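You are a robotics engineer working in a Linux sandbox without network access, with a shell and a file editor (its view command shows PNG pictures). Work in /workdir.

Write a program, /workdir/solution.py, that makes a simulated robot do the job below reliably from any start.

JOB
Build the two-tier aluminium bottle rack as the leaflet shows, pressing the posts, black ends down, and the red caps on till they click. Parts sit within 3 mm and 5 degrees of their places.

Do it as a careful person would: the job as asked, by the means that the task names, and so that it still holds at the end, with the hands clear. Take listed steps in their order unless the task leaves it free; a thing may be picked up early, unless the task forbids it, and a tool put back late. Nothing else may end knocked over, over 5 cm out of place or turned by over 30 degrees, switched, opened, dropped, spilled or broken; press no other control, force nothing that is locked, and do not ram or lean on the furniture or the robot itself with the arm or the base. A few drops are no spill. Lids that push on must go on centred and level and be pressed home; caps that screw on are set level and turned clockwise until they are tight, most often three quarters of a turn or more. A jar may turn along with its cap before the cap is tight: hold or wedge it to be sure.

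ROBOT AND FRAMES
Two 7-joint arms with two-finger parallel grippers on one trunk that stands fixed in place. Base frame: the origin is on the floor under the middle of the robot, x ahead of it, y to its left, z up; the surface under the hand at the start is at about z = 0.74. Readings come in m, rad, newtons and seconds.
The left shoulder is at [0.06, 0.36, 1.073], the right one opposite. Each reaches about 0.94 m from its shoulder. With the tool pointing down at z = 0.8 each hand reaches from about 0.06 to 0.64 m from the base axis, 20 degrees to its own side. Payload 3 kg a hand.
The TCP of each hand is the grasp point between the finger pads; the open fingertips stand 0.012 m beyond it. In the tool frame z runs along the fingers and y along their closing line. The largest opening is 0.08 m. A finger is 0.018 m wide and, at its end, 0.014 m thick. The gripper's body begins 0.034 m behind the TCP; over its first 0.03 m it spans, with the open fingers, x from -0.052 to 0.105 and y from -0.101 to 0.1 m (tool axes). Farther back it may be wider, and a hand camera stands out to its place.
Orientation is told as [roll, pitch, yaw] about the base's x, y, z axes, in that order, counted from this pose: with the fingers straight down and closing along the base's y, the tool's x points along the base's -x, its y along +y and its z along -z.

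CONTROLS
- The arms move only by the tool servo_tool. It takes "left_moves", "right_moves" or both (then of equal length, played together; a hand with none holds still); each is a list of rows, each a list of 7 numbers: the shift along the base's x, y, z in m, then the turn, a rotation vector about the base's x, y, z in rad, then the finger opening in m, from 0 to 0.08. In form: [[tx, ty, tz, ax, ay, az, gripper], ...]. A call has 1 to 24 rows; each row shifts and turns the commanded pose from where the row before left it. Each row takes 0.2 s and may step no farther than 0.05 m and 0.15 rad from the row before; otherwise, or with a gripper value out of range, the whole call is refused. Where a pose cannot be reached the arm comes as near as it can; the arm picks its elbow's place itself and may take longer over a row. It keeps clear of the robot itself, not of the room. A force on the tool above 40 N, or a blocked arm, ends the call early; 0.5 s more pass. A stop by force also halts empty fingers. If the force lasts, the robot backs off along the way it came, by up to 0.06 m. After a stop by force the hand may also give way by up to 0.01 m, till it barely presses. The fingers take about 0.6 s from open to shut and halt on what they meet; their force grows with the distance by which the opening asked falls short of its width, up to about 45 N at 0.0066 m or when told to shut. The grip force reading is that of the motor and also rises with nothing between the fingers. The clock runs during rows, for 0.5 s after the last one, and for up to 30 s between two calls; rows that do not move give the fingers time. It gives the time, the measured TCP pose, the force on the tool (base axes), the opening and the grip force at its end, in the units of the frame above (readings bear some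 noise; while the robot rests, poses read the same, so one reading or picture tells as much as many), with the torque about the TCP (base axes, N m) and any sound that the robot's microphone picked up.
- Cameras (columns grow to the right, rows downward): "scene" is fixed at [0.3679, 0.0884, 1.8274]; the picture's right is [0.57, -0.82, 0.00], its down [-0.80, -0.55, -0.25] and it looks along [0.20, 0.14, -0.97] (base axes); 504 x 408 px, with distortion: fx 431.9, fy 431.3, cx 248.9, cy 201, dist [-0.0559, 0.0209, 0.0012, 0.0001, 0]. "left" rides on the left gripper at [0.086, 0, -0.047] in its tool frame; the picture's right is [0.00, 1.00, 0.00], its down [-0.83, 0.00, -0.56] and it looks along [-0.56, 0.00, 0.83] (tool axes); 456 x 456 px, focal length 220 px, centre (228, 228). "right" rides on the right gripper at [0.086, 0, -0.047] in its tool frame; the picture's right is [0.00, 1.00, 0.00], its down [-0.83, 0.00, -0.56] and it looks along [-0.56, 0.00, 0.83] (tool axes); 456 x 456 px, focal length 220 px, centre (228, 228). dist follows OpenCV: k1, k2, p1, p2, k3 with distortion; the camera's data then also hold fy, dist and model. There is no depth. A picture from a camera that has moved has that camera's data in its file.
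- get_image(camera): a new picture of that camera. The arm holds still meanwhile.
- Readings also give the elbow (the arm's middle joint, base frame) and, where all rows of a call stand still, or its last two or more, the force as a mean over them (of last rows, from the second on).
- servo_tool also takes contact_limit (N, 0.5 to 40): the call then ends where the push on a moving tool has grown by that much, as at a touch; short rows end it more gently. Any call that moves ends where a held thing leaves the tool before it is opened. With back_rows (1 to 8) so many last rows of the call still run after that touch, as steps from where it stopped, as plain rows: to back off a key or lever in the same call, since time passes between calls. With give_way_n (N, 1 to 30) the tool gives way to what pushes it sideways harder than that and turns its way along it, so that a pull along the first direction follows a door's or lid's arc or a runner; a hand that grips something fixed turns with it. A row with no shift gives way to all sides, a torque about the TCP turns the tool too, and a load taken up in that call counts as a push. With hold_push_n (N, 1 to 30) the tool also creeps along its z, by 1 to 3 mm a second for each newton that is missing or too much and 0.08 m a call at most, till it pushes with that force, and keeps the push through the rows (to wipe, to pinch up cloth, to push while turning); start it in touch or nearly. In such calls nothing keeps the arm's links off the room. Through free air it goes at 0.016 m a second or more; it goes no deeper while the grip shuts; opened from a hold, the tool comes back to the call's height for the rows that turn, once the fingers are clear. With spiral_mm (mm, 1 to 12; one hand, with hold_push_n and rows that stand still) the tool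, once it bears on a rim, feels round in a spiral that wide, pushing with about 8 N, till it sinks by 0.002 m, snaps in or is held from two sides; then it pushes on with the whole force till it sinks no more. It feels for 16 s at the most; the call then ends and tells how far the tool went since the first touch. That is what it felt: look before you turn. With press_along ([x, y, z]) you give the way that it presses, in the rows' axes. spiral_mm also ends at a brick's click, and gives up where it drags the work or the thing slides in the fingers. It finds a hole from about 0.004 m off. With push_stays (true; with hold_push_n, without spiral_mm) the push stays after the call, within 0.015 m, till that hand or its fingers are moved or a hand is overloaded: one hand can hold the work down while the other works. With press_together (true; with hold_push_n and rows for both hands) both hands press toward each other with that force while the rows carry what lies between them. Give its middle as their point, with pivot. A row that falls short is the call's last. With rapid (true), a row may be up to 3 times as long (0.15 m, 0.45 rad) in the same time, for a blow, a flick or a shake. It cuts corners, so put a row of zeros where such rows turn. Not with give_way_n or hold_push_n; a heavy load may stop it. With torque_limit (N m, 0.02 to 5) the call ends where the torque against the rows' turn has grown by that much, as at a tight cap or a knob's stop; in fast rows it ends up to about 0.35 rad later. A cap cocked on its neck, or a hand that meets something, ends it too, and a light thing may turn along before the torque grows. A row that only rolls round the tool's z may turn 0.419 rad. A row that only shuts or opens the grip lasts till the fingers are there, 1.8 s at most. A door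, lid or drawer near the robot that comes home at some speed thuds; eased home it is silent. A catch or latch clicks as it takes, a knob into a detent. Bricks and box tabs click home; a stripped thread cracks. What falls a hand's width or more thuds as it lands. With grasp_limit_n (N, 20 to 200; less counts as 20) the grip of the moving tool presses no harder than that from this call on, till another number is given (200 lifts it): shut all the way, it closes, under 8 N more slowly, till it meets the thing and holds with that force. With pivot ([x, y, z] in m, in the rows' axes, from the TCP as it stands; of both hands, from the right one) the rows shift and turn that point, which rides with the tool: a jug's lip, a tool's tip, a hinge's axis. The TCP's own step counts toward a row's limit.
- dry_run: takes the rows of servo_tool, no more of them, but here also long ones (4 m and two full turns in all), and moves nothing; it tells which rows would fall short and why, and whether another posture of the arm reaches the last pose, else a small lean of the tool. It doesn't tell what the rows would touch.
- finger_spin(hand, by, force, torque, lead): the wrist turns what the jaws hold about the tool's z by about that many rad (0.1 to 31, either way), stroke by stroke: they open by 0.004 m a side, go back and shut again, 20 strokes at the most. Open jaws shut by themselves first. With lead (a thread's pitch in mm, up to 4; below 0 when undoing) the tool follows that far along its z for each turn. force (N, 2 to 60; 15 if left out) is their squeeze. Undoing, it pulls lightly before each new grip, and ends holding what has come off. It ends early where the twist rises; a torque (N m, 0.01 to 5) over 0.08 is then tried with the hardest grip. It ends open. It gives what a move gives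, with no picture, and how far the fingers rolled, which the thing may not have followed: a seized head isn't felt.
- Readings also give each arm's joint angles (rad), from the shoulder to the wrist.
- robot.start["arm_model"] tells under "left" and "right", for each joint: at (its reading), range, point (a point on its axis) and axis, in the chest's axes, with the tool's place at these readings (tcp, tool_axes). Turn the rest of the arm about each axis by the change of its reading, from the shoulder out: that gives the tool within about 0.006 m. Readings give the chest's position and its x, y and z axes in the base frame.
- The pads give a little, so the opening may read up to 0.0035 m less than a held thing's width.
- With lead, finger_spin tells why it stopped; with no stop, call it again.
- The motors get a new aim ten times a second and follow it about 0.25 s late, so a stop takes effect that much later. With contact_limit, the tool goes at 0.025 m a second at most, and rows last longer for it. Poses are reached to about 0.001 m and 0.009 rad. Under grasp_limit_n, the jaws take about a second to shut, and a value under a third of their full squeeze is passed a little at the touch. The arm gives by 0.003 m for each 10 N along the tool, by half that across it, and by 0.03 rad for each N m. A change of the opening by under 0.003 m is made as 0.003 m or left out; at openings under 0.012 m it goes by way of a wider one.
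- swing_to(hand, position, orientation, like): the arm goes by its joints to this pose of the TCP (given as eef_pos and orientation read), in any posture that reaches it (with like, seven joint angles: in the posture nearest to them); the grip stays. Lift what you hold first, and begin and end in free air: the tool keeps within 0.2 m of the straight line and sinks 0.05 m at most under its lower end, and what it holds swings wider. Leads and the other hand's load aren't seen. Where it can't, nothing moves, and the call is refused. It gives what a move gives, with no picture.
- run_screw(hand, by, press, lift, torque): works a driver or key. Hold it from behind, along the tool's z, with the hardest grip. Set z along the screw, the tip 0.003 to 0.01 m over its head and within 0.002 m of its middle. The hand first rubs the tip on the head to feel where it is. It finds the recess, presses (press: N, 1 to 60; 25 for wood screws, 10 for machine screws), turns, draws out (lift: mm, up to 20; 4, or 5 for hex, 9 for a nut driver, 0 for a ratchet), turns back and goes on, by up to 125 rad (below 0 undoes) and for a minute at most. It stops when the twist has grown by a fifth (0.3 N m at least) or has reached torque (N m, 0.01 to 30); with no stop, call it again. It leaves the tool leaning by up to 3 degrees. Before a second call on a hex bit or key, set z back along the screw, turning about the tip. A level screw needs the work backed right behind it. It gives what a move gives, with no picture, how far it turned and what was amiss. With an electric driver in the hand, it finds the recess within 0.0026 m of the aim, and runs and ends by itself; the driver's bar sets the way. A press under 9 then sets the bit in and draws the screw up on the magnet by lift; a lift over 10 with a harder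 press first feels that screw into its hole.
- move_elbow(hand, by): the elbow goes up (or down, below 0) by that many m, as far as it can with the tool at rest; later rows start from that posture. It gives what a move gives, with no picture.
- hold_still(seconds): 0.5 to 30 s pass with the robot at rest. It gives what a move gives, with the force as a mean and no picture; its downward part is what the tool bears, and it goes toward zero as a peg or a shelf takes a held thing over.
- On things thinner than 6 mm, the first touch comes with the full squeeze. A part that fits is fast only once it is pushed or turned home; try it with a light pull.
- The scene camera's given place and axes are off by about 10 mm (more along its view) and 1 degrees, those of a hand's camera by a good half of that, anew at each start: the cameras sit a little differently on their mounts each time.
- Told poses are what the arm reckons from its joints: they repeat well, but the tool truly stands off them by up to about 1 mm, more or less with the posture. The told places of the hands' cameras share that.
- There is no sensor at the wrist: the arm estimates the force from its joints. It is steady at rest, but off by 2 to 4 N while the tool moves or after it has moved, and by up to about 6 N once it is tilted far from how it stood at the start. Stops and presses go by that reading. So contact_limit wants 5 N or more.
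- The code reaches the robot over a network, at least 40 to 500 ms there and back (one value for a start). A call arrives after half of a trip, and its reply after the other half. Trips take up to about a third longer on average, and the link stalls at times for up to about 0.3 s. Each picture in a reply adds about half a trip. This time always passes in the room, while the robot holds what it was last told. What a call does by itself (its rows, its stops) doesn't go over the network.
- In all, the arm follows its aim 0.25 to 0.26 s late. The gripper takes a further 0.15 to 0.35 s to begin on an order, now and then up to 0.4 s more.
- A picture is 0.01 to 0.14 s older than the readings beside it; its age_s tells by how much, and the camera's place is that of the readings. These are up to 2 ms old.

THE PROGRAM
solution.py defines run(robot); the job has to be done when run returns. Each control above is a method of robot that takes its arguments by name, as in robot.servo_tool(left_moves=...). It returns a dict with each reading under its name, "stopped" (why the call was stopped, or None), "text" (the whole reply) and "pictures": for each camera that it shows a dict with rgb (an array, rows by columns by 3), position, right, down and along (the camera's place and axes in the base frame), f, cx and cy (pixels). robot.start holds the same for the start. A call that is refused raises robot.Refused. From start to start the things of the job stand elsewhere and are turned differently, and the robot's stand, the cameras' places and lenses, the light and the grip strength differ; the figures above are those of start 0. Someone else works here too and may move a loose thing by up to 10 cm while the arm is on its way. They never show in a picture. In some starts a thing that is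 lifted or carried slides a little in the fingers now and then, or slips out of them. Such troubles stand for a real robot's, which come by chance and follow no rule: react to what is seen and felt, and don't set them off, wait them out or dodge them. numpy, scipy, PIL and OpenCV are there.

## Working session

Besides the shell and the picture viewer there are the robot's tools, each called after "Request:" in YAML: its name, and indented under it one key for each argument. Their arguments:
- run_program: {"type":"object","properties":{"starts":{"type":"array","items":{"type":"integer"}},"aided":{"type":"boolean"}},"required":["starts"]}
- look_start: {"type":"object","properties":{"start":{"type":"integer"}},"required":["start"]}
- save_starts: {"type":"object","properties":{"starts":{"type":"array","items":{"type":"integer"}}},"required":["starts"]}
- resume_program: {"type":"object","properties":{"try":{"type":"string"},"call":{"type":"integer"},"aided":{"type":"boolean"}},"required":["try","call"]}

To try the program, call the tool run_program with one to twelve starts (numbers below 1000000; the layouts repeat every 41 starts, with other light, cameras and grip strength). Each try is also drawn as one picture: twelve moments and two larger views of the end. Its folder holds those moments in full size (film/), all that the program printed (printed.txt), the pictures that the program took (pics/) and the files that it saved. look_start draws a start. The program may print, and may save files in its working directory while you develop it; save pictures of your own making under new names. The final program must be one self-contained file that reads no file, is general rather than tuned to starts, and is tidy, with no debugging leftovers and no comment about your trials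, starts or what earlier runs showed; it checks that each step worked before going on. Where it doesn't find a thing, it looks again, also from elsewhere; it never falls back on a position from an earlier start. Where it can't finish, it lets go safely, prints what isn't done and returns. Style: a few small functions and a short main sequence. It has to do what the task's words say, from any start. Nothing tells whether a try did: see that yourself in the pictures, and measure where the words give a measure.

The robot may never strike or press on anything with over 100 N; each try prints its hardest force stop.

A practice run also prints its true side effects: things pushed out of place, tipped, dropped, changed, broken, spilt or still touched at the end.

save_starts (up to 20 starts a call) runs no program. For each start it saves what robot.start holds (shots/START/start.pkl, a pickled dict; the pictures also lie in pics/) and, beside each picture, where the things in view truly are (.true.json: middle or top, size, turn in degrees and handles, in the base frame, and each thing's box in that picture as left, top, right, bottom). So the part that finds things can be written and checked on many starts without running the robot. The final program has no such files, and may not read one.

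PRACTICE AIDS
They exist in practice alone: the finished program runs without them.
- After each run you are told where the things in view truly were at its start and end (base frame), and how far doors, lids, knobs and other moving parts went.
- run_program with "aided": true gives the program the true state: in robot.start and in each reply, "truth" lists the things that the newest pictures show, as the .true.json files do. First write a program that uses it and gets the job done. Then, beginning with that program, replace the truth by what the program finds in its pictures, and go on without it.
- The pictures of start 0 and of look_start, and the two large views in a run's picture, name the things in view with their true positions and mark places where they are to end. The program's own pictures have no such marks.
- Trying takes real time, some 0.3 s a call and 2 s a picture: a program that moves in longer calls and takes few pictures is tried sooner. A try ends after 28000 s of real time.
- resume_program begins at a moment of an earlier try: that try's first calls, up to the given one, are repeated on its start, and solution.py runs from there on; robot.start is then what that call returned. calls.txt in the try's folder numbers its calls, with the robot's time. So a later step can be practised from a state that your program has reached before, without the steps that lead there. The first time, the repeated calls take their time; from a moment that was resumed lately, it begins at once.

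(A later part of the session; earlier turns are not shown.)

```bash
cd /workdir && cat src/e_hand.py src/f_bench.py src/g_survey.py
```

```text
# ---------------------------------------------------------------- a hand

CAMERA_PLACE, CAMERA_AXIS = np.array([0.086, 0, -0.047]), np.array([-0.56, 0, 0.83])
HAND_BULK = MM * np.array([[[-33, -101, -110], [33, 101, -34]], [[-52, -101, -110], [-33, 101, -44]],
                           [[33, -25, -110], [90, 25, -42]], [[90, -25, -110], [105, 25, -52]],
                           [[-50, -50, -260], [50, 50, -110]]])


def looking_at(point, distance, yaw, pitch):
    """The tool pose from which the camera sees the point in the middle of its picture."""
    tool = tool_pose((0, 0, 0), yaw, pitch)
    tool[:3, 3] = point - apply(tool, CAMERA_PLACE + distance * CAMERA_AXIS)
    return tool


class Hand:
    """One arm: its moves, its fingers and its camera."""

    def __init__(self, robot, name):
        self.robot, self.name = robot, name
        self.side = 1 if name == "left" else -1
        self.shoulder = np.array(robot.start["chest position"]) + robot.start["arm_model"][name]["point"][0]
        self.mount = np.eye(4)
        self.part = self.in_hand = None
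        self.seen, self.sounds = False, ""
        self.read(robot.start)
        self.aim, self.opening = self.tool, min(self.gap, 0.08)

    def read(self, reply):
        roll, pitch, yaw = reply[self.name + "_orientation"]
        self.tool = tool_pose(reply[self.name + "_eef_pos"], yaw, pitch, roll)
        self.gap, self.joints = reply[self.name + "_finger_gap"], reply[self.name + "_joint angles"]
        self.stopped = reply["stopped"] or ""
        self.sounds += reply.get("heard") or ""

    def holds(self):
        return self.gap > 3 * MM

    def bearing(self, tool):
        out = tool[..., :3, 3] - self.shoulder
        return np.arctan2(out[..., 1], out[..., 0])

    def wrist_turn(self, tool):
        """How far the wrist is turned from the middle of its range, and the yaw of that middle."""
        middle = self.bearing(tool) - self.side * np.pi / 4
        return wrapped(yaw_of(tool) - middle), middle

    def wrist(self, tool):
        """Where the forearm ends."""
        along = tool[..., :3, 2]
        out = tool[..., :3, 3] - 0.207 * along - self.shoulder
        across = out - along * (out * along).sum(-1, keepdims=True)
        return self.shoulder + out - 0.088 * unit(across)

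    def stretch(self, tool):
        return np.linalg.norm(self.wrist(tool) - self.shoulder, axis=-1)

    def bend(self, tool):
        """The angle between the forearm and the line from the wrist to the shoulder."""
        return np.arccos(np.minimum(self.stretch(tool) / 0.78, 1))

    def reaches(self, tool):
        """Whether elbow and wrist stay within their ranges, and the wrist does not fold over."""
        unfolded = (unit(self.wrist(tool) - self.shoulder) * tool[..., :3, 2]).sum(-1) < np.cos(self.bend(tool) - 0.05)
        return unfolded & (np.abs(self.stretch(tool) - 0.488) < 0.218) & (np.abs(self.wrist_turn(tool)[0]) < 2.55)

    def boxes(self, tool, opening):
        """What fingers, hand, wrist and the plate on the forearm's inner side fill, in the tool frame."""
        wrist, shoulder = apply(inverse(tool), [self.wrist(tool), self.shoulder])
        inward, hinge = unit(shoulder - wrist), unit(np.cross(wrist - shoulder, Z))
        back = Rotation.from_rotvec(hinge * self.bend(tool)).apply(inward)
        arm = [wrist, *(wrist - 0.082 * self.side * hinge + length * back for length in (0, 0.09, 0.18))]
        return np.concatenate([finger_boxes(opening)[1:], HAND_BULK, np.array(arm)[:, None] + [[-0.048], [0.048]]])

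    def between(self, start, goal, step, turn_step=0.125):
        """Poses along a straight line; the wrist turns the way that its range allows."""
        yaws = [sum(self.wrist_turn(frame)) for frame in (start, goal)]
        leans = [pose(yaw=-yaw) @ pose(axes=frame[:3, :3]) for yaw, frame in zip(yaws, (start, goal))]
        lean, shift = difference(leans[1], leans[0]), goal[:3, 3] - start[:3, 3]
        turn = np.hypot(yaws[1] - yaws[0], np.linalg.norm(lean))
        count = int(max(1, np.ceil(np.linalg.norm(shift) / step), np.ceil(turn / turn_step)))
        return [pose(start[:3, 3] + t * shift, (1 - t) * yaws[0] + t * yaws[1]) @ nudged(leans[0], t * lean)
                for t in np.arange(1, count + 1) / count]

    def track(self, goals, step, turn_step=0.125):
        poses = [self.aim]
        for goal in goals:
            poses += self.between(poses[-1], goal, step, turn_step)
        return poses

    def rows(self, track):
        rows = [[*map(float, difference(b, a)), float(self.opening)] for a, b in zip(track, track[1:])]
        return {self.name + "_moves": rows}

    def can_follow(self, *goals):
        """Asks the robot whether the arm would get through these poses."""
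        text = self.robot.dry_run(**self.rows(self.track(goals, 1.0, 1.0)[:25]))["text"]
        log("DRY", text[:300])  #dev
        return "fall short" not in text

    def move(self, *goals, step=0.04, rest=0, **options):
        """Goes through the goals; tells whether it got to the last without a stop."""
        track = self.track(goals, step)
        track += [track[-1]] * rest
        for first in range(0, len(track) - 1, 24):
            leg = track[first:first + 25]
            self.read(self.robot.servo_tool(**self.rows(leg), **options))
            distance, angle = gaps(self.tool, leg[-1])
            log(f"  move {self.name} {fmt(self.tool)} err {np.round(difference(self.tool, leg[-1]) * 1000, 1)} gap {self.gap}", options or "", self.robot.extra(self.name))  #dev
            arrived = not self.stopped and distance < 0.004 and angle < 0.04
            self.aim = nudged(leg[-1], 0.25 * difference(self.tool, leg[-1])) if arrived else self.tool
            if self.part and not self.holds():
                raise Trouble(f"the {self.part.name} left the fingers")
            if not arrived and (self.stopped or first + 25 >= len(track) or distance > 0.02):
                return False
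        return True

    def go(self, *goals, step=0.04):
        """A move through free air, which has to arrive."""
        if self.move(*goals, step=step):
            return
        if self.stopped or gaps(self.tool, goals[-1])[0] > 0.03 or not self.move(goals[-1], step=step):
            raise Trouble(f"the {self.name} hand did not get where it should")

    def grip(self, opening):
        self.opening = float(np.clip(opening, 0, 0.08))
        self.move(self.aim, rest=1)

    def unwind(self):
        """Brings the arm back to its plain posture, elbow up, about the tool where it is."""
        swing = float(-self.side * self.bearing(self.tool))
        like = [swing, 0.3, 0.0, 2.0, 0.0, 0.9, swing]
        with contextlib.suppress(self.robot.Refused):
            self.read(self.robot.swing_to(hand=self.name, position=self.tool[:3, 3].tolist(),
                                          orientation=[0.0, 0.0, float(yaw_of(self.tool))], like=like))
            self.aim = self.tool
            log("  unwind", self.name, self.joints)  #dev

    def look(self):
        picture = self.robot.get_image(camera=self.name)["pictures"][self.name]
        view = View(picture, self.tool, self.gap, self.mount)
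        self.robot.keep(view, self)  #dev
        return view


# ---------------------------------------------------------------- what stands on the table, and the ways round it

class Part:
    def __init__(self, shape, frame, name=None):
        self.shape, self.frame, self.name = shape, frame, name or KINDS[shape].name
        self.strayed = self.clicked = False
        self.tried = []

    def points(self):
        return apply(self.frame, self.shape.skin)

    def middle(self):
        return apply(self.frame, self.shape.middle)


class Bench:
    """The hands, the loose parts, the missing ones, and the rack as far as it is built."""

    def __init__(self, robot):
        self.robot = robot
        self.left, self.right = self.hands = Hand(robot, "left"), Hand(robot, "right")
        self.loose, self.missing, self.built = [], [], []
        self.rack = self.tray = None

    def add_to_rack(self, shape, place):
        self.built.append((shape, place))
        self.rack.shape = Shape([shape.placed(place) for shape, place in self.built])

    def lose(self, part):
        """Notes that the part has to be looked for."""
        if part in self.loose:
            self.loose.remove(part)
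        if part not in self.missing:
            self.missing.append(part)

    def resting(self, without=None):
        return [part for part in self.loose + [self.rack, self.tray] if part and part is not without]

    def things(self, without=None):
        """The (shape, pose) of everything known, held parts too."""
        held = [(hand.part.shape, hand.tool @ hand.in_hand) for hand in self.hands if hand.part not in (None, without)]
        return [(part.shape, part.frame) for part in self.resting(without)] + held

    def obstacles(self, without=None):
        """Points on what is known, and on the room that missing parts took on the table."""
        unsure = [part for part in self.missing if part is not without and part.points()[:, 2].min() < TABLE + 0.015]
        return np.concatenate([np.zeros((0, 3))] + [part.points() for part in self.resting(without) + unsure])

    def leaflet_stand(self):
        """Points on the room that the leaflet takes, leaning behind the tray and to its left."""
        x, y = self.tray.frame[:2, 3]
        return np.array([(x + 0.14 + 0.2 * up, y + along, TABLE + up)
                         for up in np.arange(0, 0.3, 0.02) for along in np.arange(0, 0.48, 0.02)])


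def lowest(boxes, frame):
    return frame[2, 3] + (boxes * frame[2, :3]).min(1).sum(1).min()


def within(boxes, points, margin):
    """Which of the points come within the margin of one of the boxes."""
    return ((points[:, None] > boxes[:, 0] - margin) & (points[:, None] < boxes[:, 1] + margin)).all(2).any(1)


def lift_needed(boxes, frame, points, margin):
    """How far the frame has to rise for its boxes to be above and clear of the points by the margin."""
    boxes, up = boxes + [[-margin], [margin]], np.where(np.abs(frame[2, :3]) < 1e-6, 1e-6, frame[2, :3])
    middles, halves = apply(frame, boxes.mean(1)), (boxes[:, 1] - boxes[:, 0]) / 2 @ np.abs(frame[:3, :3]).T
    points = points[(np.abs(points[:, :2] - frame[:2, 3]) < (np.abs(middles - frame[:3, 3]) + halves).max(0)[:2]).all(1)]
    near = (np.abs(points[:, :1] - middles[:, 0]) < halves[:, 0]) & (np.abs(points[:, 1:2] - middles[:, 1]) < halves[:, 1])
    point, box = np.nonzero(near)
    spans = (apply(inverse(frame), points[point])[:, None] - boxes[box]) / up
    enter, leave = spans.min(1).max(1), spans.max(1).min(1)
    return leave[enter < leave].max(initial=-1)


def has_room(hand, tool, opening, obstacles, floor):
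    """Whether the hand can come straight down to this pose."""
    boxes = hand.boxes(tool, opening)
    return lowest(boxes, tool) > floor + 3 * MM and lift_needed(boxes, tool, obstacles, 2 * MM) < 0


def route(bench, hand, goal):
    """Poses that lead up and across to above the goal, high enough to clear what is near the way."""
    corners = [hand.aim.copy(), goal.copy()]
    for frame in corners if gaps(*corners)[0] > 0.2 else []:
        frame[0, 3] = min(frame[0, 3], 0.7)
    way = [frame.copy() for frame in hand.track(corners + [goal], 0.025 if hand.part else 0.035)]
    for tool in way[1:-1]:
        bearing = hand.bearing(tool)
        tool[:2, 3] -= max(hand.stretch(tool) - 0.69, 0) * np.array([np.cos(bearing), np.sin(bearing)])
    margin, floor = (0.018, TABLE + 0.04) if hand.part else (0.03, TABLE + 0.125)
    obstacles, heights = bench.obstacles(), []
    for tool in way:
        bulks = [(hand.boxes(tool, max(hand.gap, hand.opening)), tool)]
        bulks += [(hand.part.shape.boxes, tool @ hand.in_hand)] if hand.part else []
        lifts = [max(lift_needed(*bulk, obstacles, margin), floor - lowest(*bulk)) for bulk in bulks]
        heights.append(tool[2, 3] + max(lifts if hand.part else lifts + [0]))
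    heights = np.max([heights, [hand.aim[2, 3]] + heights[:-1], heights[1:] + [goal[2, 3]]], axis=0)
    heights = np.minimum(np.maximum.accumulate(heights), np.maximum.accumulate(heights[::-1])[::-1])
    for tool, height in zip(way, heights):
        tool[2, 3] = height
    return way


def travel(bench, hand, goal):
    """Up, across and down to the goal."""
    way = route(bench, hand, goal)
    for leg in (way[:1], way[1:], [goal]):
        leg = [frame for frame, before in zip(leg, [hand.aim] + leg) if max(gaps(frame, before)) > 2e-3]
        if leg:
            hand.go(*leg, step=0.03 if hand.part else 0.045)


def park(bench, hand):
    """Takes the hand out of the way, and its arm back to the plain posture."""
    goal = tool_pose((0.52, hand.side * 0.5, TABLE + 0.32))
    if gaps(goal, hand.tool)[0] > 0.02:
        travel(bench, hand, goal)
    if abs(hand.joints[2]) > 0.6:
        hand.unwind()


def take_turn(bench, hand):
    park(bench, bench.right if hand is bench.left else bench.left)
    if abs(hand.joints[2]) > 0.9:
        park(bench, hand)


# ---------------------------------------------------------------- looking round

def overview(bench, hand, x, y):
    """A picture from high above the point."""
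    poses = [looking_at(np.array([x, y, TABLE]), 0.39, 0.0, pitch) for pitch in (0.25, 0.1, -0.05, -0.2)]
    travel(bench, hand, next((tool for tool in poses if hand.reaches(tool)), poses[-1]))
    return hand.look()


def scan(bench, hand, shape, height, spots, period, spread, enough, known=()):
    """Looks from above at one spot after another, till it sees the shape somewhere new."""
    for x, y in spots:
        view = overview(bench, hand, x, y)
        seeds = sweep(shape, view, pose((x, y, height)), (0.19, 0.25), period, 24 if shape is SHELF else 10)
        for support, frame in best_fits(shape, seeds, [view], spread, keep=8):
            whole = view.inside(view.project(apply(frame, shape.points))[0]).mean() > 0.85
            log("scan", round(support, 2), fmt(frame), whole)  #dev
            if support > enough and whole and all(gaps(frame, other)[0] > 0.06 for other in known):
                return frame
    raise Trouble("a part could not be found")


def calibrate(bench, hand, part, middle):
    """Looks at the part from several sides and works out how the camera truly sits on the hand."""
    sightings = []
    for yaw, pitch in ((0, 0.5), (0.9, 0.15), (0, -0.15), (-1.3, 0.1), (-2.3, 0.35), (-1.2, 0.55)):
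        tool = looking_at(apply(part.frame, middle), 0.26, hand.side * yaw, pitch)
        if hand.reaches(tool):
            travel(bench, hand, tool)
            view = hand.look()
            spread = leeway(0.009, 0.007, 0.015, 0.015)
            support, frame = best_fits(part.shape, [part.frame], [view], spread)[0]
            log("calib", round(support, 2), fmt(frame))  #dev
            if support > 0.45:
                sightings.append((view.told, inverse(view.camera) @ frame))
    if len(sightings) < 3:
        raise Trouble("the hand camera could not be calibrated")
    level = pose(part.frame[:3, 3], yaw_of(part.frame))

    def misfit(values):
        mount, frame = nudged(np.eye(4), values[:6]), nudged(level, values[6:])
        errors = [difference(told @ mount @ seen, frame) / leeway(4e-4, 4e-4, 0.002, 0.002) for told, seen in sightings]
        return np.concatenate(errors + [values[:6] / leeway(0.008, 0.008, 0.015, 0.015), values[9:11] / 0.002])

    values = least_squares(misfit, np.zeros(12), x_scale=1e-3, loss="soft_l1").x
    hand.mount, part.frame = nudged(np.eye(4), values[:6]), nudged(level, values[6:])
    log("mount", np.round(values[:6] * 1000, 1), fmt(part.frame), "\n", np.round(misfit(values)[:-8].reshape(-1, 6), 1))  #dev


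def survey(bench):
    """Finds the tray's parts, the base frame and the shelves."""
    steady = leeway(0.006, 0.006, 0.01, 0.05)
    bench.loose, bench.tray = [], None
    take_turn(bench, bench.right)
    spots = [(0.7, -0.1), (0.6, -0.25), (0.62, 0.05), (0.45, -0.1)]
    tray = Part(FULL_TRAY, scan(bench, bench.right, FULL_TRAY, TABLE + 4 * MM, spots, 2 * np.pi, steady, 0.42), "tray")
    bench.loose = [tray]
    calibrate(bench, bench.right, tray, np.array([0, -0.07, 0.02]))
    bench.loose = [Part(shape, tray.frame @ pose((x * MM, y * MM, 0))) for shape, x, y in TRAY_PLACES]
    bench.tray = Part(TRAY, tray.frame, "tray")
    take_turn(bench, bench.left)
    spots = [(0.65, 0.22), (0.5, 0.25), (0.72, 0.35), (0.45, 0.05)]
    base = Part(BASE, scan(bench, bench.left, BASE, TABLE, spots, np.pi, steady, 0.5))
    bench.loose.append(base)
    calibrate(bench, bench.left, base, 0.02 * UP)
    spots = [(0.55, 0.52), (0.76, 0.55), (0.65, 0.65), (0.75, 0.42), (0.45, 0.4)]
    for first in range(2):
        known = [part.frame for part in bench.loose if part.shape is SHELF]
        frame = scan(bench, bench.left, SHELF, TABLE + 0.012, spots[first:] + spots[:first], np.pi,
                     leeway(0.007, 0.007, 0.08, 0.05), 0.55, known)
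        bench.loose.append(Part(SHELF, frame))
```

```bash
cd /workdir && cat src/h_plan.py src/i_work.py
```

```text
# ---------------------------------------------------------------- choosing a grasp

# grasp: the tool in the part's frame once it is held; skew: how the open hand is turned off that, for reach or room
Plan = namedtuple("Plan", "hand grasp skew goal width opening")
SKEWS = [X * 0] + [axis * angle for axis in (X, Z) for angle in (0.1, -0.1, 0.2, -0.2, 0.35, -0.35, 0.5, -0.5)]
SKEWS += [Z * 0.7, Z * -0.7] + [X * roll + Z * yaw for roll in (0.25, -0.25) for yaw in (0.3, -0.3)]


def grasps(part):
    """Costs, tool poses in the part's frame and widths of grasps from above; the camera should see a rail's end."""
    upright = part.frame[2, :3]
    for rank, (at, closing, width) in enumerate(KINDS[part.shape].grips):
        if abs(upright @ closing) > 0.75:
            continue
        top = max((side * axis for axis in (X, Y, Z) for side in (1, -1) if not axis @ closing), key=upright.dot)
        for across, pitch in itertools.product((closing, -closing), np.arange(-10, 13) / 10):
            axes = np.array([np.cross(top, across), across, -top]).T @ turned(Y * pitch)[:3, :3]
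            cost = 0.15 * rank + 30 * width + (at[0] * axes[0, 0] < -0.02)
            ways = [top, -axes[:, 2]] if abs(pitch) > 0.45 else [top]
            for lift, way in [(0, top), *itertools.product((5.5, 8.5, 12), ways)]:
                yield cost + 0.05 * lift, pose(at + lift * MM * way, axes=axes), width


def strain(hand, tools, most_lean=1.25):
    """How awkward these tool poses are for the hand; without end where it can't take them."""
    lean = np.arccos(np.clip(-tools[..., 2, 2], -1, 1))
    cost = 5 * lean + 5 * lean ** 2 + 0.3 * np.abs(yaw_of(tools)) + 0.2 * np.abs(hand.wrist_turn(tools)[0])
    able = hand.reaches(tools) & hand.reaches(raised(tools, 0.06)) & (lean < most_lean)
    return np.where(able, cost + 0.75 * (hand.side > 0), np.inf)


def pads_fit(shape, grasp, width):
    """Whether the shut fingers and the hand are clear of the rest of the part."""
    points = apply(inverse(grasp), shape.skin)
    return not (within(HAND_BULK, points, 3 * MM).any() or within(finger_boxes(width + 4 * MM)[1:], points, MM).any())


def plan_grasp(bench, part, goals, most_lean):
    """The plainest grasp with reach and room both at the part and at one of the goals, or None."""
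    if not goals:
        return None
    costs, poses, widths = map(np.array, zip(*grasps(part)))
    skews = np.array([turned(skew) for skew in SKEWS])
    starts, ends = part.frame @ poses @ skews[:, None], np.array(goals)[:, None] @ poses
    end_costs = np.array([strain(hand, ends, most_lean) for hand in bench.hands])
    totals = np.array([strain(hand, starts) for hand in bench.hands]) + end_costs.min(1, keepdims=True)
    totals += costs + 40 * np.linalg.norm(SKEWS, axis=1, keepdims=True)
    for hand, tool in part.tried:
        totals[bench.hands.index(hand)] += 4 * np.exp(-0.5 * ((starts - tool) ** 2).dot([6, 6, 6, 2500]).sum(-1))
    others = np.vstack([bench.obstacles(without=part), bench.leaflet_stand()])

    @cache
    def surroundings(goal=None):
        points = apply(part.frame if goal is None else goals[goal], part.shape.skin)
        return np.vstack([others, points]), points[:, 2].min()

    @cache
    def best_goal(h, n):
        order = [goal for goal in np.argsort(end_costs[h, :, n])[:5] if np.isfinite(end_costs[h, goal, n])]
        order = (goal for goal in order if has_room(bench.hands[h], ends[goal, n], widths[n] + 9 * MM, *surroundings(goal)))
        return next(order, None) if pads_fit(part.shape, poses[n], widths[n]) else None

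    for h, s, n in zip(*np.unravel_index(np.argsort(totals, axis=None)[:np.isfinite(totals).sum()], totals.shape)):
        hand, goal = bench.hands[h], best_goal(h, n)
        for opening in [] if goal is None else widths[n] + np.array([14, 9, 24, 36] if s else [14, 9]) * MM:
            if opening <= 0.08 and has_room(hand, starts[s, n], opening, *surroundings()):
                return Plan(hand, poses[n], skews[s], goals[goal], widths[n], opening)
    return None


def free_places(bench, part, up):
    """Poses of the part with this side up, on the barest bit of the table that each hand reaches with ease."""
    x, y = bench.tray.frame[:2, 3]
    spots = np.array(list(itertools.product(np.arange(0.37, x - 0.05, 0.02), np.arange(y - 0.16, y + 0.35, 0.02))))
    obstacles = bench.obstacles(without=part)
    room = np.minimum(KDTree(obstacles[:, :2]).query(spots)[0], 0.17)
    tip = pose(axes=Rotation.align_vectors([UP], [up])[0].as_matrix()) @ pose(-part.shape.middle)
    height, places = TABLE - apply(tip, part.shape.points)[:, 2].min(), []
    for hand in bench.hands:
        stretch = np.linalg.norm(spots - hand.shoulder[:2], axis=1)
        spot = spots[np.argmax(room - 0.1 * np.abs(stretch - 0.52) - 2 * np.maximum(np.abs(stretch - 0.53) - 0.12, 0))]
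        places += [pose((*spot, height), yaw) @ tip for yaw in np.arange(12) * np.pi / 6]
    return [place for place in places if lift_needed(part.shape.boxes, place, obstacles, 0.012) < 0]


def better_sides(part):
    """Sides to turn up, the best first; a cap may be let go on a slant, from which it settles."""
    now = part.frame[2, :3]
    for up in (Z, X, Y, -X, -Y, -Z):
        yield up
        if part.shape is CAP and abs(now @ up) < 0.5:
            yield up + 0.45 * now


# ---------------------------------------------------------------- taking and setting down

STANDING = [leeway(0.002, 0.0005, 0.003, 0.02), leeway(0.007, 0.0005, 0.003, 0.06), leeway(0.006, 0.001, 0.1, 0.1)]
LEANING = [leeway(0.002, 0.002, 0.025, 0.02), leeway(0.007, 0.004, 0.06, 0.05)]
BUILT = [leeway(0.002, 0.001, 0.002, 0.012), leeway(0.006, 0.001, 0.002, 0.05)]
PLACED = [leeway(0.001, 0.001, 0.015, 0.015), leeway(0.003, 0.005, 0.06, 0.04)]
HELD = [np.array([across, sideways, down, 0.006, swing, 0.008]) for across, sideways, down, swing
        in ((0.0007, 0.001, 0.0003, 0.012), (0.003, 0.001, 0.002, 0.05), (0.007, 0.001, 0.005, 0.15))]


def enough(shape):
    """The share of its edges that a part shows where it truly is; those of black or crowded shapes are faint."""
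    return 0.52 if shape in KINDS and shape is not JOINT else 0.35


def relocate(bench, part, view, spreads):
    """Updates the part's pose from the view; it has to be about where it was."""
    others = bench.things(without=part)
    support, frame = follow(part.shape, part.frame, view, spreads, others)
    log("relocate", part.name, round(support, 2), fmt(frame), np.round(difference(frame, part.frame) * 1000, 1))  #dev
    bench.robot.overlay(view, [(part.shape, frame)], others)  #dev
    bench.robot.note("relocate", view=view, kind=part.name, frame=frame, others=others)  #dev
    if support < enough(part.shape):
        bench.lose(part)
        raise Trouble(f"the {part.name} is not where it was")
    part.frame = frame


def check_hold(bench, hand, view):
    """Updates how the part sits in the fingers; small changes after the first sight are averaged."""
    part, axes = hand.part, hand.tool[:3, :3]
    others = bench.things(without=part)
    pivot = pose(hand.in_hand[:3, :3].T @ hand.in_hand[:3, 3])
    shape, frame = Shape([part.shape.placed(pivot)]), hand.tool @ hand.in_hand @ inverse(pivot)
    support, found = follow(shape, frame, view, HELD, others, axes)
    log("hold", round(support, 2), np.round(np.kron(np.eye(2), axes.T) @ difference(found, frame) * 1000, 1))  #dev
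    bench.robot.overlay(view, [(shape, found)], others)  #dev
    bench.robot.note("hold", view=view, kind=part.name, frame=found @ pivot, others=others)  #dev
    if support > enough(part.shape):
        distance, angle = gaps(found, frame)
        gain = 0.6 if hand.seen and distance < 1.5 * MM and angle < 0.025 else 1
        hand.in_hand, hand.seen = inverse(hand.tool) @ nudged(frame, gain * difference(found, frame)) @ pivot, True


def approach(bench, part, plan, replan):
    """Brings a hand over the part and looks at it, till a grasp stands; gives that plan."""
    for _ in range(8):
        hand, tool, end = plan.hand, part.frame @ plan.grasp @ plan.skew, plan.goal @ plan.grasp
        log("PICK", part.name, hand.name, fmt(plan.grasp), np.round(difference(plan.skew, np.eye(4))[3:], 2), plan.opening, "leans", round(lean_of(tool), 2), round(lean_of(plan.goal @ plan.grasp), 2), "goal", fmt(plan.goal))  #dev
        take_turn(bench, hand)
        hand.opening = plan.opening
        way = [raised(tool, 0.12), tool, raised(tool, 0.12), raised(end, 0.12), end]
        if max(lean_of(tool), lean_of(end)) > 0.55 and not hand.can_follow(*way):
            part.tried.append((hand, tool))
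        else:
            travel(bench, hand, raised(tool, 0.045))
            relocate(bench, part, hand.look(), LEANING if part.strayed or part.shape is SHELF else STANDING)
            if gaps(part.frame @ plan.grasp @ plan.skew, tool)[0] < 0.004:
                return plan
        plan = replan() or plan
    raise Trouble(f"no grasp of the {part.name} will do")


def pick(bench, part, plan):
    """From above the part: takes it and lifts it clear."""
    hand, tool, skew = plan.hand, part.frame @ plan.grasp @ plan.skew, gaps(plan.skew, np.eye(4))[1]
    part.tried.append((hand, tool))
    hand.go(raised(tool, 0.03))
    if hand.move(tool, step=0.005, contact_limit=8) or gaps(hand.tool, tool)[0] < 0.003:
        hand.grip(0)
    if hand.opening or not hand.holds() or abs(hand.gap - plan.width) > (3 + 20 * skew) * MM:
        hand.grip(plan.opening)
        bench.lose(part)
        raise Trouble(f"the fingers missed the {part.name}")
    bench.loose.remove(part)
    hand.part, hand.seen, hand.sounds = part, False, ""
    hand.in_hand = inverse(plan.grasp) if skew else inverse(hand.tool) @ part.frame
    hand.go(raised(hand.aim, 0.025 + 0.13 * lean_of(plan.skew)), step=0.008)
    check_hold(bench, hand, hand.look())


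def release(bench, hand):
    """Opens the fingers and draws them off; gives the part, which counts as loose."""
    part, hand.part = hand.part, None
    part.frame, part.clicked = hand.tool @ hand.in_hand, "snap" in hand.sounds
    bench.loose.append(part)
    hand.grip(hand.gap + 10 * MM)
    hand.go(raised(hand.aim, 0.05), step=0.015)
    return part


def push(hand, tool, force):
    """Straight down to this pose, or till the force is met; gives the way that is left."""
    hand.move(raised(tool, -(4 + 0.5 * force) * MM), step=0.002 if force < 10 else 0.001, contact_limit=force)
    log("LEFT TO GO", np.round(difference(hand.tool, tool) * 1000, 1))  #dev
    return difference(hand.tool, tool)[2]


def set_down(bench, hand, goal):
    """Puts the held part on the table; gives it."""
    travel(bench, hand, raised(goal, 0.035) @ inverse(hand.in_hand))
    check_hold(bench, hand, hand.look())
    hand.go(raised(goal, 0.03) @ inverse(hand.in_hand))
    push(hand, goal @ inverse(hand.in_hand), 6)
    return release(bench, hand)


def errands(bench, shape, goals):
    """What may be done to get such a part to the goals: (part, goals, the hand's lean there, whether that is all)."""
    parts = sorted((part for part in bench.loose if part.shape is shape), key=lambda part: part.frame[0, 3])
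    for group in ([part for part in parts if part.strayed], [part for part in parts if not part.strayed]):
        for part in group:
            yield part, goals, 0.55, True
        for part in group:
            for up in better_sides(part):
                yield part, free_places(bench, part, up), 1.0, False


def fetch(bench, shape, goals):
    """Takes up such a part for one of the goals, turning it over first where need be; gives the plan."""
    for _ in range(5):
        for part, places, lean, direct in errands(bench, shape, goals):
            plan = plan_grasp(bench, part, places, lean)
            if plan:
                break
        else:
            break
        plan = approach(bench, part, plan, lambda: plan_grasp(bench, part, places, lean))
        pick(bench, part, plan)
        if direct:
            return plan
        set_down(bench, plan.hand, plan.goal).strayed = True
        if np.abs(plan.goal[2, :3]).max() < 0.99:
            seek(bench, part)
    for part in [part for part in bench.loose if part.shape is shape]:
        bench.lose(part)
    raise Trouble(f"no {KINDS[shape].name} can be taken")
```

```bash
cd /workdir && cat src/j_seek.py src/k_build.py
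```

```text
# ---------------------------------------------------------------- finding a part that has strayed

CUBE_TURNS = Rotation.create_group("O")


def nearest_hand(bench, point):
    return min(bench.hands, key=lambda hand: np.linalg.norm(point - hand.shoulder) + 0.08 * hand.side)


def look_from(bench, hand, point, distance, ways):
    """Pictures of the point along these ways (yaw, pitch), each from as near as there is room."""
    take_turn(bench, hand)
    hand.opening, views = 0.08, []
    obstacles = np.vstack([bench.obstacles(), bench.leaflet_stand()])
    for yaw, pitch in ways:
        for further, less in itertools.product(np.arange(0, 0.2, 0.03), (0, 0.2, -0.25, 0.4)):
            tool = looking_at(point, distance + further, yaw, pitch - less)
            if hand.reaches(tool) and has_room(hand, raised(tool, -0.015), 0.08, obstacles, TABLE + 0.02):
                travel(bench, hand, tool)
                views.append(hand.look())
                break
    return views


def look_round(bench, point, distance):
    """Pictures of the point from above and from the sides."""
    hand = nearest_hand(bench, point)
    ways = [(hand.bearing(pose(point)) + hand.side * yaw, pitch)
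            for yaw, pitch in ((1.3, 0.1), (0.5, -0.05), (-0.3, 0.45), (-1.2, 0.0), (-2.1, 0.3), (-3.0, 0.1))]
    return look_from(bench, hand, point, distance, ways)


def resting_poses(shape, places, tops, random):
    """Random poses in which the shape may lie at these places: mostly level, on the table or up on other things."""
    count = len(places)
    level = CUBE_TURNS[random.integers(24, size=count)] if shape.half[1] < 0.03 else Rotation.identity(count)
    lean = random.normal(size=(count, 3)) * random.choice([0, 0.12, 0.4], (count, 1))
    turns = Rotation.from_rotvec(np.outer(random.uniform(0, 2 * np.pi, count), UP)) * Rotation.from_rotvec(lean) * level
    poses = np.tile(np.eye(4, dtype=np.float32), (count, 1, 1))
    poses[:, :3, :3] = turns.as_matrix()
    floors = TABLE + (tops - TABLE) * random.choice([0, 0, 0.1, 0.25, 0.5, 0.85, 1], count)
    poses[:, :3, 3] = np.column_stack([places, floors + np.abs(poses[:, 2, :3]) @ shape.half + 0.002])
    return poses


def distinct(poses, count, each):
    """The first poses of the list, no more than so many at each place."""
    found = []
    for frame in poses:
        if len(found) < count and sum(np.linalg.norm(frame[:3, 3] - other[:3, 3]) < 0.015 for other in found) < each:
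            found.append(frame)
    return np.array(found)


def candidates(shape, views, obstacles, hint, scatters):
    """Rough poses of the part round the hint: random ones are scored in all views, and the better ones bred."""
    random = np.random.default_rng(0)
    centred = Shape([shape.placed(pose(-shape.middle))])
    chosen = random.permutation(len(shape.points))

    def cells(places):
        return tuple(np.clip(places[:, :2] * 100 + 100, 0, 199).astype(int).T)

    def scores(poses, blur, most):
        sunk = TABLE - poses[:, 2, 3] - (poses[:, 2, :3] @ centred.points[chosen[:most]].T).min(1)
        poses[:, 2, 3] += np.maximum(sunk - MM, 0)
        return sum(view.match(centred, chosen[:most], poses, blur) for view in views)

    heights = np.full((200, 200), TABLE)
    np.maximum.at(heights, cells(obstacles), obstacles[:, 2])
    heights, poses = cv2.dilate(heights, np.ones((11, 11))), [pose(hint)]
    for scatter in scatters:
        middles, poses = distinct(poses, 10, 1)[:, :2, 3], []
        for _ in range(12):
            places = random.choice(middles, 20000) + random.normal(size=(20000, 2)) * scatter
            batch = resting_poses(centred, places, heights[cells(places)], random)
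            poses.extend(batch[np.argsort(-scores(batch, 4, 30))[:120]])
        poses = np.array(poses)
        for blur, step, keep in ((4, 0.005, 700), (3, 0.004, 400), (3, 0.003, 200), (2, 0.002, 150), (2, 0.002, 100)):
            brood, noise = np.repeat(poses[:, None], 16, 1), random.normal(size=(len(poses), 15, 6)) * step
            turns = Rotation.from_rotvec(1.3 * noise[..., 3:].reshape(-1, 3) / (centred.half.sum() - centred.half))
            brood[:, 1:, :3, :3] = brood[:, 1:, :3, :3] @ turns.as_matrix().reshape(-1, 15, 3, 3)
            brood[:, 1:, :3, 3] += noise[..., :3]
            merit = scores(brood.reshape(-1, 4, 4), blur, 80).reshape(-1, 16)
            order = np.argsort(-merit.max(1))[:keep]
            poses = brood[order, merit.argmax(1)[order]]
    return [frame.astype(float) @ pose(-shape.middle) for frame in distinct(poses, 9, 3)]


def best_candidate(bench, part, views, hint, scatters):
    """The score and pose at which the part best explains what is not known in the views."""
    others = bench.things(without=part)
    views = [view.without(others) for view in views]
    seeds = [part.frame] + candidates(part.shape, views, bench.obstacles(without=part), hint, scatters)
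    return max((settle(part.shape, seed, views, play(part.shape), others, (2, 2, 1.5)) for seed in seeds),
               key=lambda fit: fit[0])


def play(shape):
    turn = 0.002 / shape.half.max()
    return leeway(0.002, 0.002, turn, turn)


def right_way_up(shape, frame, views, others):
    """Of the poses with the same outline, the one whose colours and inner edges agree best; and its support."""
    fits, coloured = [], [view.without(others) for view in views]
    for turn in CUBE_TURNS.as_matrix():
        if np.abs(np.abs(turn) @ shape.half - shape.half).max() < 2 * MM and (shape.half[1] < 0.03 or turn[2, 2] > 0.5):
            seed = frame @ pose(shape.middle - turn @ shape.middle, axes=turn)
            score, seed = settle(shape, seed, coloured, play(shape) / 2, others, (2, 1.5), tries=200)
            support, found = refine(shape, seed, views, 2 * play(shape), others)
            shown = np.mean([len(visible(shape, found, view, others)) for view in views]) / len(shape.points)
            log("    way", np.round(found[2, :3], 2), round(score, 3), round(support, 3), round(shown, 2))  #dev
            fits.append((score + 2 * shown * (support - 0.35), support, found))
    return max(fits, key=lambda fit: fit[0])[1:]


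def look_into(bench, part):
    """Pictures into both ends of a rail."""
    hand, views = nearest_hand(bench, part.middle()), []
    for way in (X, -X):
        x, y, _ = part.frame[:3, :3] @ way
        end = apply(part.frame, part.shape.middle - way * part.shape.half)
        views += look_from(bench, hand, end, 0.11, [(np.arctan2(y, x), -0.25)])
    return views


def find_open_side(part, views, others):
    """Rolls a rail's pose about its length to where the edges of its ends show most sharply."""
    def sharpness(frame):
        slopes = [[0]]
        for view in views:
            chosen = visible(shape, frame, view, others)
            chosen = chosen[shape.directions[chosen, 0] == 0]
            if len(chosen):
                edges = view.normals(apply(frame, shape.points[chosen]), shape.directions[chosen] @ frame[:3, :3].T)
                slopes.append(view.slopes(*edges, np.arange(-1.5, 1.6, 0.5)).max(1))
        return np.sqrt(np.concatenate(slopes)).mean()

    shape = part.shape
    rolled = [part.frame @ pose(shape.middle) @ turned(X * turn) @ pose(-shape.middle) for turn in QUARTERS]
    rolled = [refine(shape, frame, views, play(shape) / 4, others)[1] for frame in rolled]
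    log("   open", [(np.round(f[2, :3], 1), round(float(sharpness(f)), 2)) for f in rolled])  #dev
    part.frame = max(rolled, key=sharpness)


def seek(bench, part):
    """Looks for the part round where it was, then all over the table; it counts as loose once it is found."""
    bench.lose(part)
    last, (x, y) = part.frame, bench.tray.frame[:2, 3]
    spots = [(x - dx, y + dy) for dx in (0.08, 0.3) for dy in (-0.12, 0.2, 0.5)]
    for spot in [part.middle()[:2]] + sorted(spots, key=lambda spot: np.linalg.norm(spot - last[:2, 3]))[:4]:
        hint = np.array([*spot, TABLE + 0.03])
        views = look_round(bench, hint, 0.26 + part.shape.half.max() / 2)
        score, frame = best_candidate(bench, part, views, hint, (0.08, 0.008)) if len(views) > 1 else (0, None)
        log("SEEK far", part.name, len(views), round(score, 2), frame is not None and fmt(frame @ pose(part.shape.middle)))  #dev
        far = views  #dev
        if score < 0.22:
            bench.robot.case(bench, part, hint, far, [], frame)  #dev
            continue
        part.frame = frame
        bench.loose.append(part)
        try:
            views = look_round(bench, part.middle(), 0.12 + part.shape.half.max())
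        finally:
            bench.loose.remove(part)
        score, frame = best_candidate(bench, part, views, part.middle(), (0.006,))
        support, frame = right_way_up(part.shape, frame, views, bench.things(without=part))
        log("SEEK near", len(views), round(score, 2), round(support, 2), fmt(frame @ pose(part.shape.middle)), np.round(frame[2, :3], 2))  #dev
        bench.robot.case(bench, part, hint, far, views, frame)  #dev
        if score > 0.22 and support > enough(part.shape):
            take_in(bench, part, frame, last)
            if part.shape in RAILS:
                find_open_side(part, look_into(bench, part) or views, bench.things(without=part))
            return
        part.frame = last
    print(f"The {part.name} can't be found.")


def take_in(bench, part, frame, last):
    """Notes where the part was found; what was thought to lie in the same room is missing now."""
    part.frame, part.strayed = frame, True
    bench.missing.remove(part)
    if part is bench.rack:
        part.frame = pose((*frame[:2, 3], TABLE), yaw_of(last) + wrapped(yaw_of(frame) - yaw_of(last), np.pi))
        return
    for other in list(bench.loose):
        if within(part.shape.boxes, apply(inverse(frame) @ other.frame, other.shape.paint[0]), 0).mean() > 0.15:
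            bench.lose(other)
    bench.loose.append(part)


def find_missing(bench):
    """Seeks the missing parts, the largest first."""
    sought = []
    while len(sought) < 8 and (parts := [part for part in bench.missing if part not in sought]):
        sought.append(max(parts, key=lambda part: part.shape.half.sum()))
        seek(bench, sought[-1])


# ---------------------------------------------------------------- building

def line_up(bench, hand, place, height):
    """Holds the part over its place, and looks at both."""
    tool = raised(bench.rack.frame @ place, height) @ inverse(hand.in_hand)
    hides_rack = hand.part.shape is SHELF
    if hides_rack and height > 0.05:
        tool = raised(tool, 0.075) @ pose((-0.07, 0, 0))
    if gaps(tool, hand.tool)[0] > 0.05:
        travel(bench, hand, tool)
    else:
        hand.go(tool)
    view = hand.look()
    check_hold(bench, hand, view)
    if height > 0.05 or not hides_rack:
        relocate(bench, bench.rack, view, BUILT)


def insert(bench, hand, place):
    """Lowers the held part home. Where it catches it looks again, shifts a rail off its high end, and feels round."""
    kind = KINDS[hand.part.shape]
    line_up(bench, hand, place, kind.entry + 33 * MM)
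    for attempt in range(5):
        line_up(bench, hand, place, kind.entry + 8 * MM)
        tipped = (hand.tool @ hand.in_hand)[2, 0]
        if attempt and hand.part.shape in RAILS and abs(tipped) > 0.03:
            place = place @ pose(-np.sign(tipped) * 1.2 * MM * X)
        if not hand.seen:
            raise Trouble(f"the {kind.name} does not sit in the fingers as it should")
        seat = bench.rack.frame @ place @ inverse(hand.in_hand)
        hand.go(raised(seat, kind.entry + 3 * MM), raised(seat, kind.entry + 3 * MM))
        left = push(hand, seat, 8)
        if left > 1.5 * MM or kind.clicks and "snap" not in hand.sounds:
            left = push(hand, seat, 15)
        if attempt > 1 and left > kind.entry - 5 * MM:
            hand.move(hand.aim, rest=2, hold_push_n=10, spiral_mm=2 + attempt, press_along=[0, 0, -1])
            hand.aim, seat[:2, 3] = hand.tool, hand.tool[:2, 3]
            left = push(hand, seat, 15)
        if kind.clicks and "snap" not in hand.sounds and left < kind.entry - 5 * MM:
            left = push(hand, seat, 22)
        if left < (6 if kind.clicks else 2.5) * MM or kind.clicks and "snap" in hand.sounds:
            return
        hand.go(raised(hand.aim, kind.entry + 8 * MM - left), step=0.005)
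    raise Trouble(f"the {kind.name} would not go in")


def press_home(bench, hand, part):
    """Presses on the part's top with the shut fingers till it clicks."""
    top = apply(part.frame, Z * part.shape.points[:, 2].max())
    tool = min((tool_pose(top + 0.012 * UP, yaw) for yaw in QUARTERS + yaw_of(part.frame)),
               key=lambda tool: strain(hand, tool) + 10 * (not has_room(hand, tool, 0.004, bench.obstacles(part), TABLE)))
    take_turn(bench, hand)
    travel(bench, hand, raised(tool, 0.02))
    hand.grip(0.004)
    hand.go(raised(tool, 0.006))
    hand.sounds = ""
    for force in (18, 26, 33):
        push(hand, tool, force)
        if "snap" in hand.sounds:
            break
    part.clicked = "snap" in hand.sounds
    hand.go(raised(tool, 0.02), step=0.01)
    hand.grip(0.032)


def misfit(bench, part, place):
    """How far the part is from the place across, in height, and in angle."""
    step = min((difference(part.frame, goal) for goal in alike(part.shape, bench.rack.frame @ place)),
               key=lambda step: np.linalg.norm(step[3:]))
    return np.linalg.norm(step[:2]), abs(step[2]), np.linalg.norm(step[3:])


def fit(bench, shape, place):
    """Puts a part of this shape in its place, given in the rack's frame, and checks that it is home."""
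    kind, hand = KINDS[shape], nearest_hand(bench, apply(bench.rack.frame, place[:3, 3]))
    nearly = (3.5 * MM, kind.entry - 5 * MM if kind.clicks else 2.5 * MM, 0.1)
    part = next((part for part in bench.loose if part.shape is shape and np.less(misfit(bench, part, place), nearly).all()), None)
    if part:
        take_turn(bench, hand)
        travel(bench, hand, looking_at(part.middle(), 0.2, 0, 0))
    else:
        plan = fetch(bench, shape, alike(shape, bench.rack.frame @ place))
        hand, place = plan.hand, min(alike(shape, place), key=lambda place: gaps(bench.rack.frame @ place, plan.goal)[1])
        insert(bench, hand, place)
        part = release(bench, hand)
    if kind.clicks and not part.clicked:
        press_home(bench, hand, part)
    view = hand.look()
    relocate(bench, bench.rack, view, BUILT)
    part.frame, part.strayed = bench.rack.frame @ place, True
    relocate(bench, part, view, PLACED)
    log("PLACED", part.name, np.round(difference(part.frame, bench.rack.frame @ place) * 1000, 1), repr(hand.sounds))  #dev
    if not part.clicked and not np.less(misfit(bench, part, place), (3 * MM, 2.5 * MM, 0.08)).all():
        bench.lose(part)
        raise Trouble(f"the {part.name} is not home")
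    bench.loose.remove(part)
    bench.add_to_rack(shape, place)


def build_place(bench):
    """Before the tray and to its left, which leaves room to take the rails, and within the right arm's reach."""
    shoulder, (x, y) = bench.right.shoulder, bench.tray.frame[:2, 3]
    y = min(y + 0.2, shoulder[1] + 0.545)
    x = min(x - 0.32, shoulder[0] - 0.05 + np.sqrt(0.755 ** 2 - (y + 0.11 - shoulder[1]) ** 2))
    return pose((x, y, TABLE), -np.pi / 2)


def bring_base(bench):
    """Sets the base frame down where both hands reach it."""
    plan = fetch(bench, BASE, alike(BASE, build_place(bench)))
    base = set_down(bench, plan.hand, plan.goal)
    base.frame = plan.goal
    relocate(bench, base, plan.hand.look(), BUILT)
    bench.loose.remove(base)
    bench.rack, base.name = base, "rack"
    bench.add_to_rack(BASE, np.eye(4))


def find_front(bench):
    """Turns the rack's axes so that the red FRONT label is on their -y side."""
    rack, hand = bench.rack, bench.right
    take_turn(bench, hand)
    for _ in range(2):
        travel(bench, hand, looking_at(apply(rack.frame, [0, -0.04, 0.02]), 0.2, yaw_of(rack.frame) + np.pi / 2, 0))
        view = hand.look()
        relocate(bench, rack, view, BUILT)
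        face = np.array([[(x, -60, z) for z in range(9, 20)] for x in range(-72, 72)]) * MM
        colours = view.sample(view.rgb, view.project(apply(rack.frame, face))[0])
        red = np.percentile((colours[..., 0] / (colours[..., 1] + 5)).reshape(3, -1), 80, axis=1)
        log("red", red)  #dev
        if red[1] > 1.15 * max(red[0], red[2]):
            return bench.add_to_rack(LABEL, np.eye(4))
        rack.frame = rack.frame @ pose(yaw=np.pi)
    raise Trouble("the base frame's FRONT label was not found")


def leaflet():
    """The steps after the first: each a list of (shape, place in the base frame's axes)."""
    def at(shape, x, y, z, quarters=0):
        return shape, pose(np.array([x, y, z]) * MM, quarters * np.pi / 2)

    return [[at(SHELF, 0, 0, 24)],
            [at(LONG_POST, x, y, 28) for x, y in CORNERS],
            [at(JOINT, x, y, 108, quarters) for quarters, (x, y) in enumerate(CORNERS)],
            [at(SHORT_RAIL, x, 0, 128, 1) for x in (-110, 110)] + [at(LONG_RAIL, 0, y, 128) for y in (-50, 50)],
            [at(SHELF, 0, 0, 148)],
            [at(CAP, x, -50, 152) for x in (-110, 110)] + [at(SHORT_POST, x, 50, 152) for x in (-110, 110)],
            [at(GUARD, 0, 50, 179)]]


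# ---------------------------------------------------------------- trouble, and the main sequence

def place_aside(bench, hand):
    """A free place for the held part, with the side up that is uppermost now."""
    def cost(place):
        tool = place @ inverse(hand.in_hand)
        return strain(hand, tool) + 20 * (not has_room(hand, tool, hand.gap + 9 * MM, bench.obstacles(), TABLE))

    up = max((X, Y, Z, -X, -Y, -Z), key=(hand.tool @ hand.in_hand)[2, :3].dot)
    places = free_places(bench, hand.part, up)
    if not places:
        raise Trouble(f"there is no room for the {hand.part.name}")
    return min(places, key=cost)


def let_go(bench):
    """Frees the hands and lifts them; what one still holds is set down on the table."""
    for hand in bench.hands:
        part = hand.part
        if part and not hand.holds():
            part.frame, hand.part = hand.tool @ hand.in_hand, None
            bench.lose(part)
        hand.aim = hand.tool
        if hand.tool[2, 3] < TABLE + 0.25:
            hand.move(raised(hand.tool, 0.04), step=0.01)
        if hand.part:
            bench.lose(set_down(bench, hand, place_aside(bench, hand)))


def persist(bench, step, *arguments):
    """Does the step; after trouble it frees the hands, finds what has strayed, and tries again."""
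    for attempt in range(7):
        try:
            if attempt:
                let_go(bench)
                find_missing(bench)
            return step(bench, *arguments)
        except (Trouble, bench.robot.Refused) as trouble:
            print(f"Trouble: {trouble}")
            log("TROUBLE", trouble)  #dev
    raise Trouble("gave up after several tries")


def finish(bench):
    let_go(bench)
    for hand in bench.hands:
        park(bench, hand)


def run(robot):
    robot = Spy(robot)  #dev
    bench, steps = Bench(robot), leaflet()
    try:
        for step in (survey, bring_base, find_front):
            persist(bench, step)
        for step in steps:
            step.sort(key=lambda item: (KINDS[item[0]].name, -(bench.rack.frame @ item[1])[0, 3]))
            while step:
                persist(bench, fit, *step[0])
                step.pop(0)
        print("The rack is built.")
    except Trouble as trouble:
        print(f"Not done ({trouble}); still to fit:", ", ".join(KINDS[shape].name for step in steps for shape, _ in step))
    with contextlib.suppress(Trouble):
        persist(bench, finish)
```

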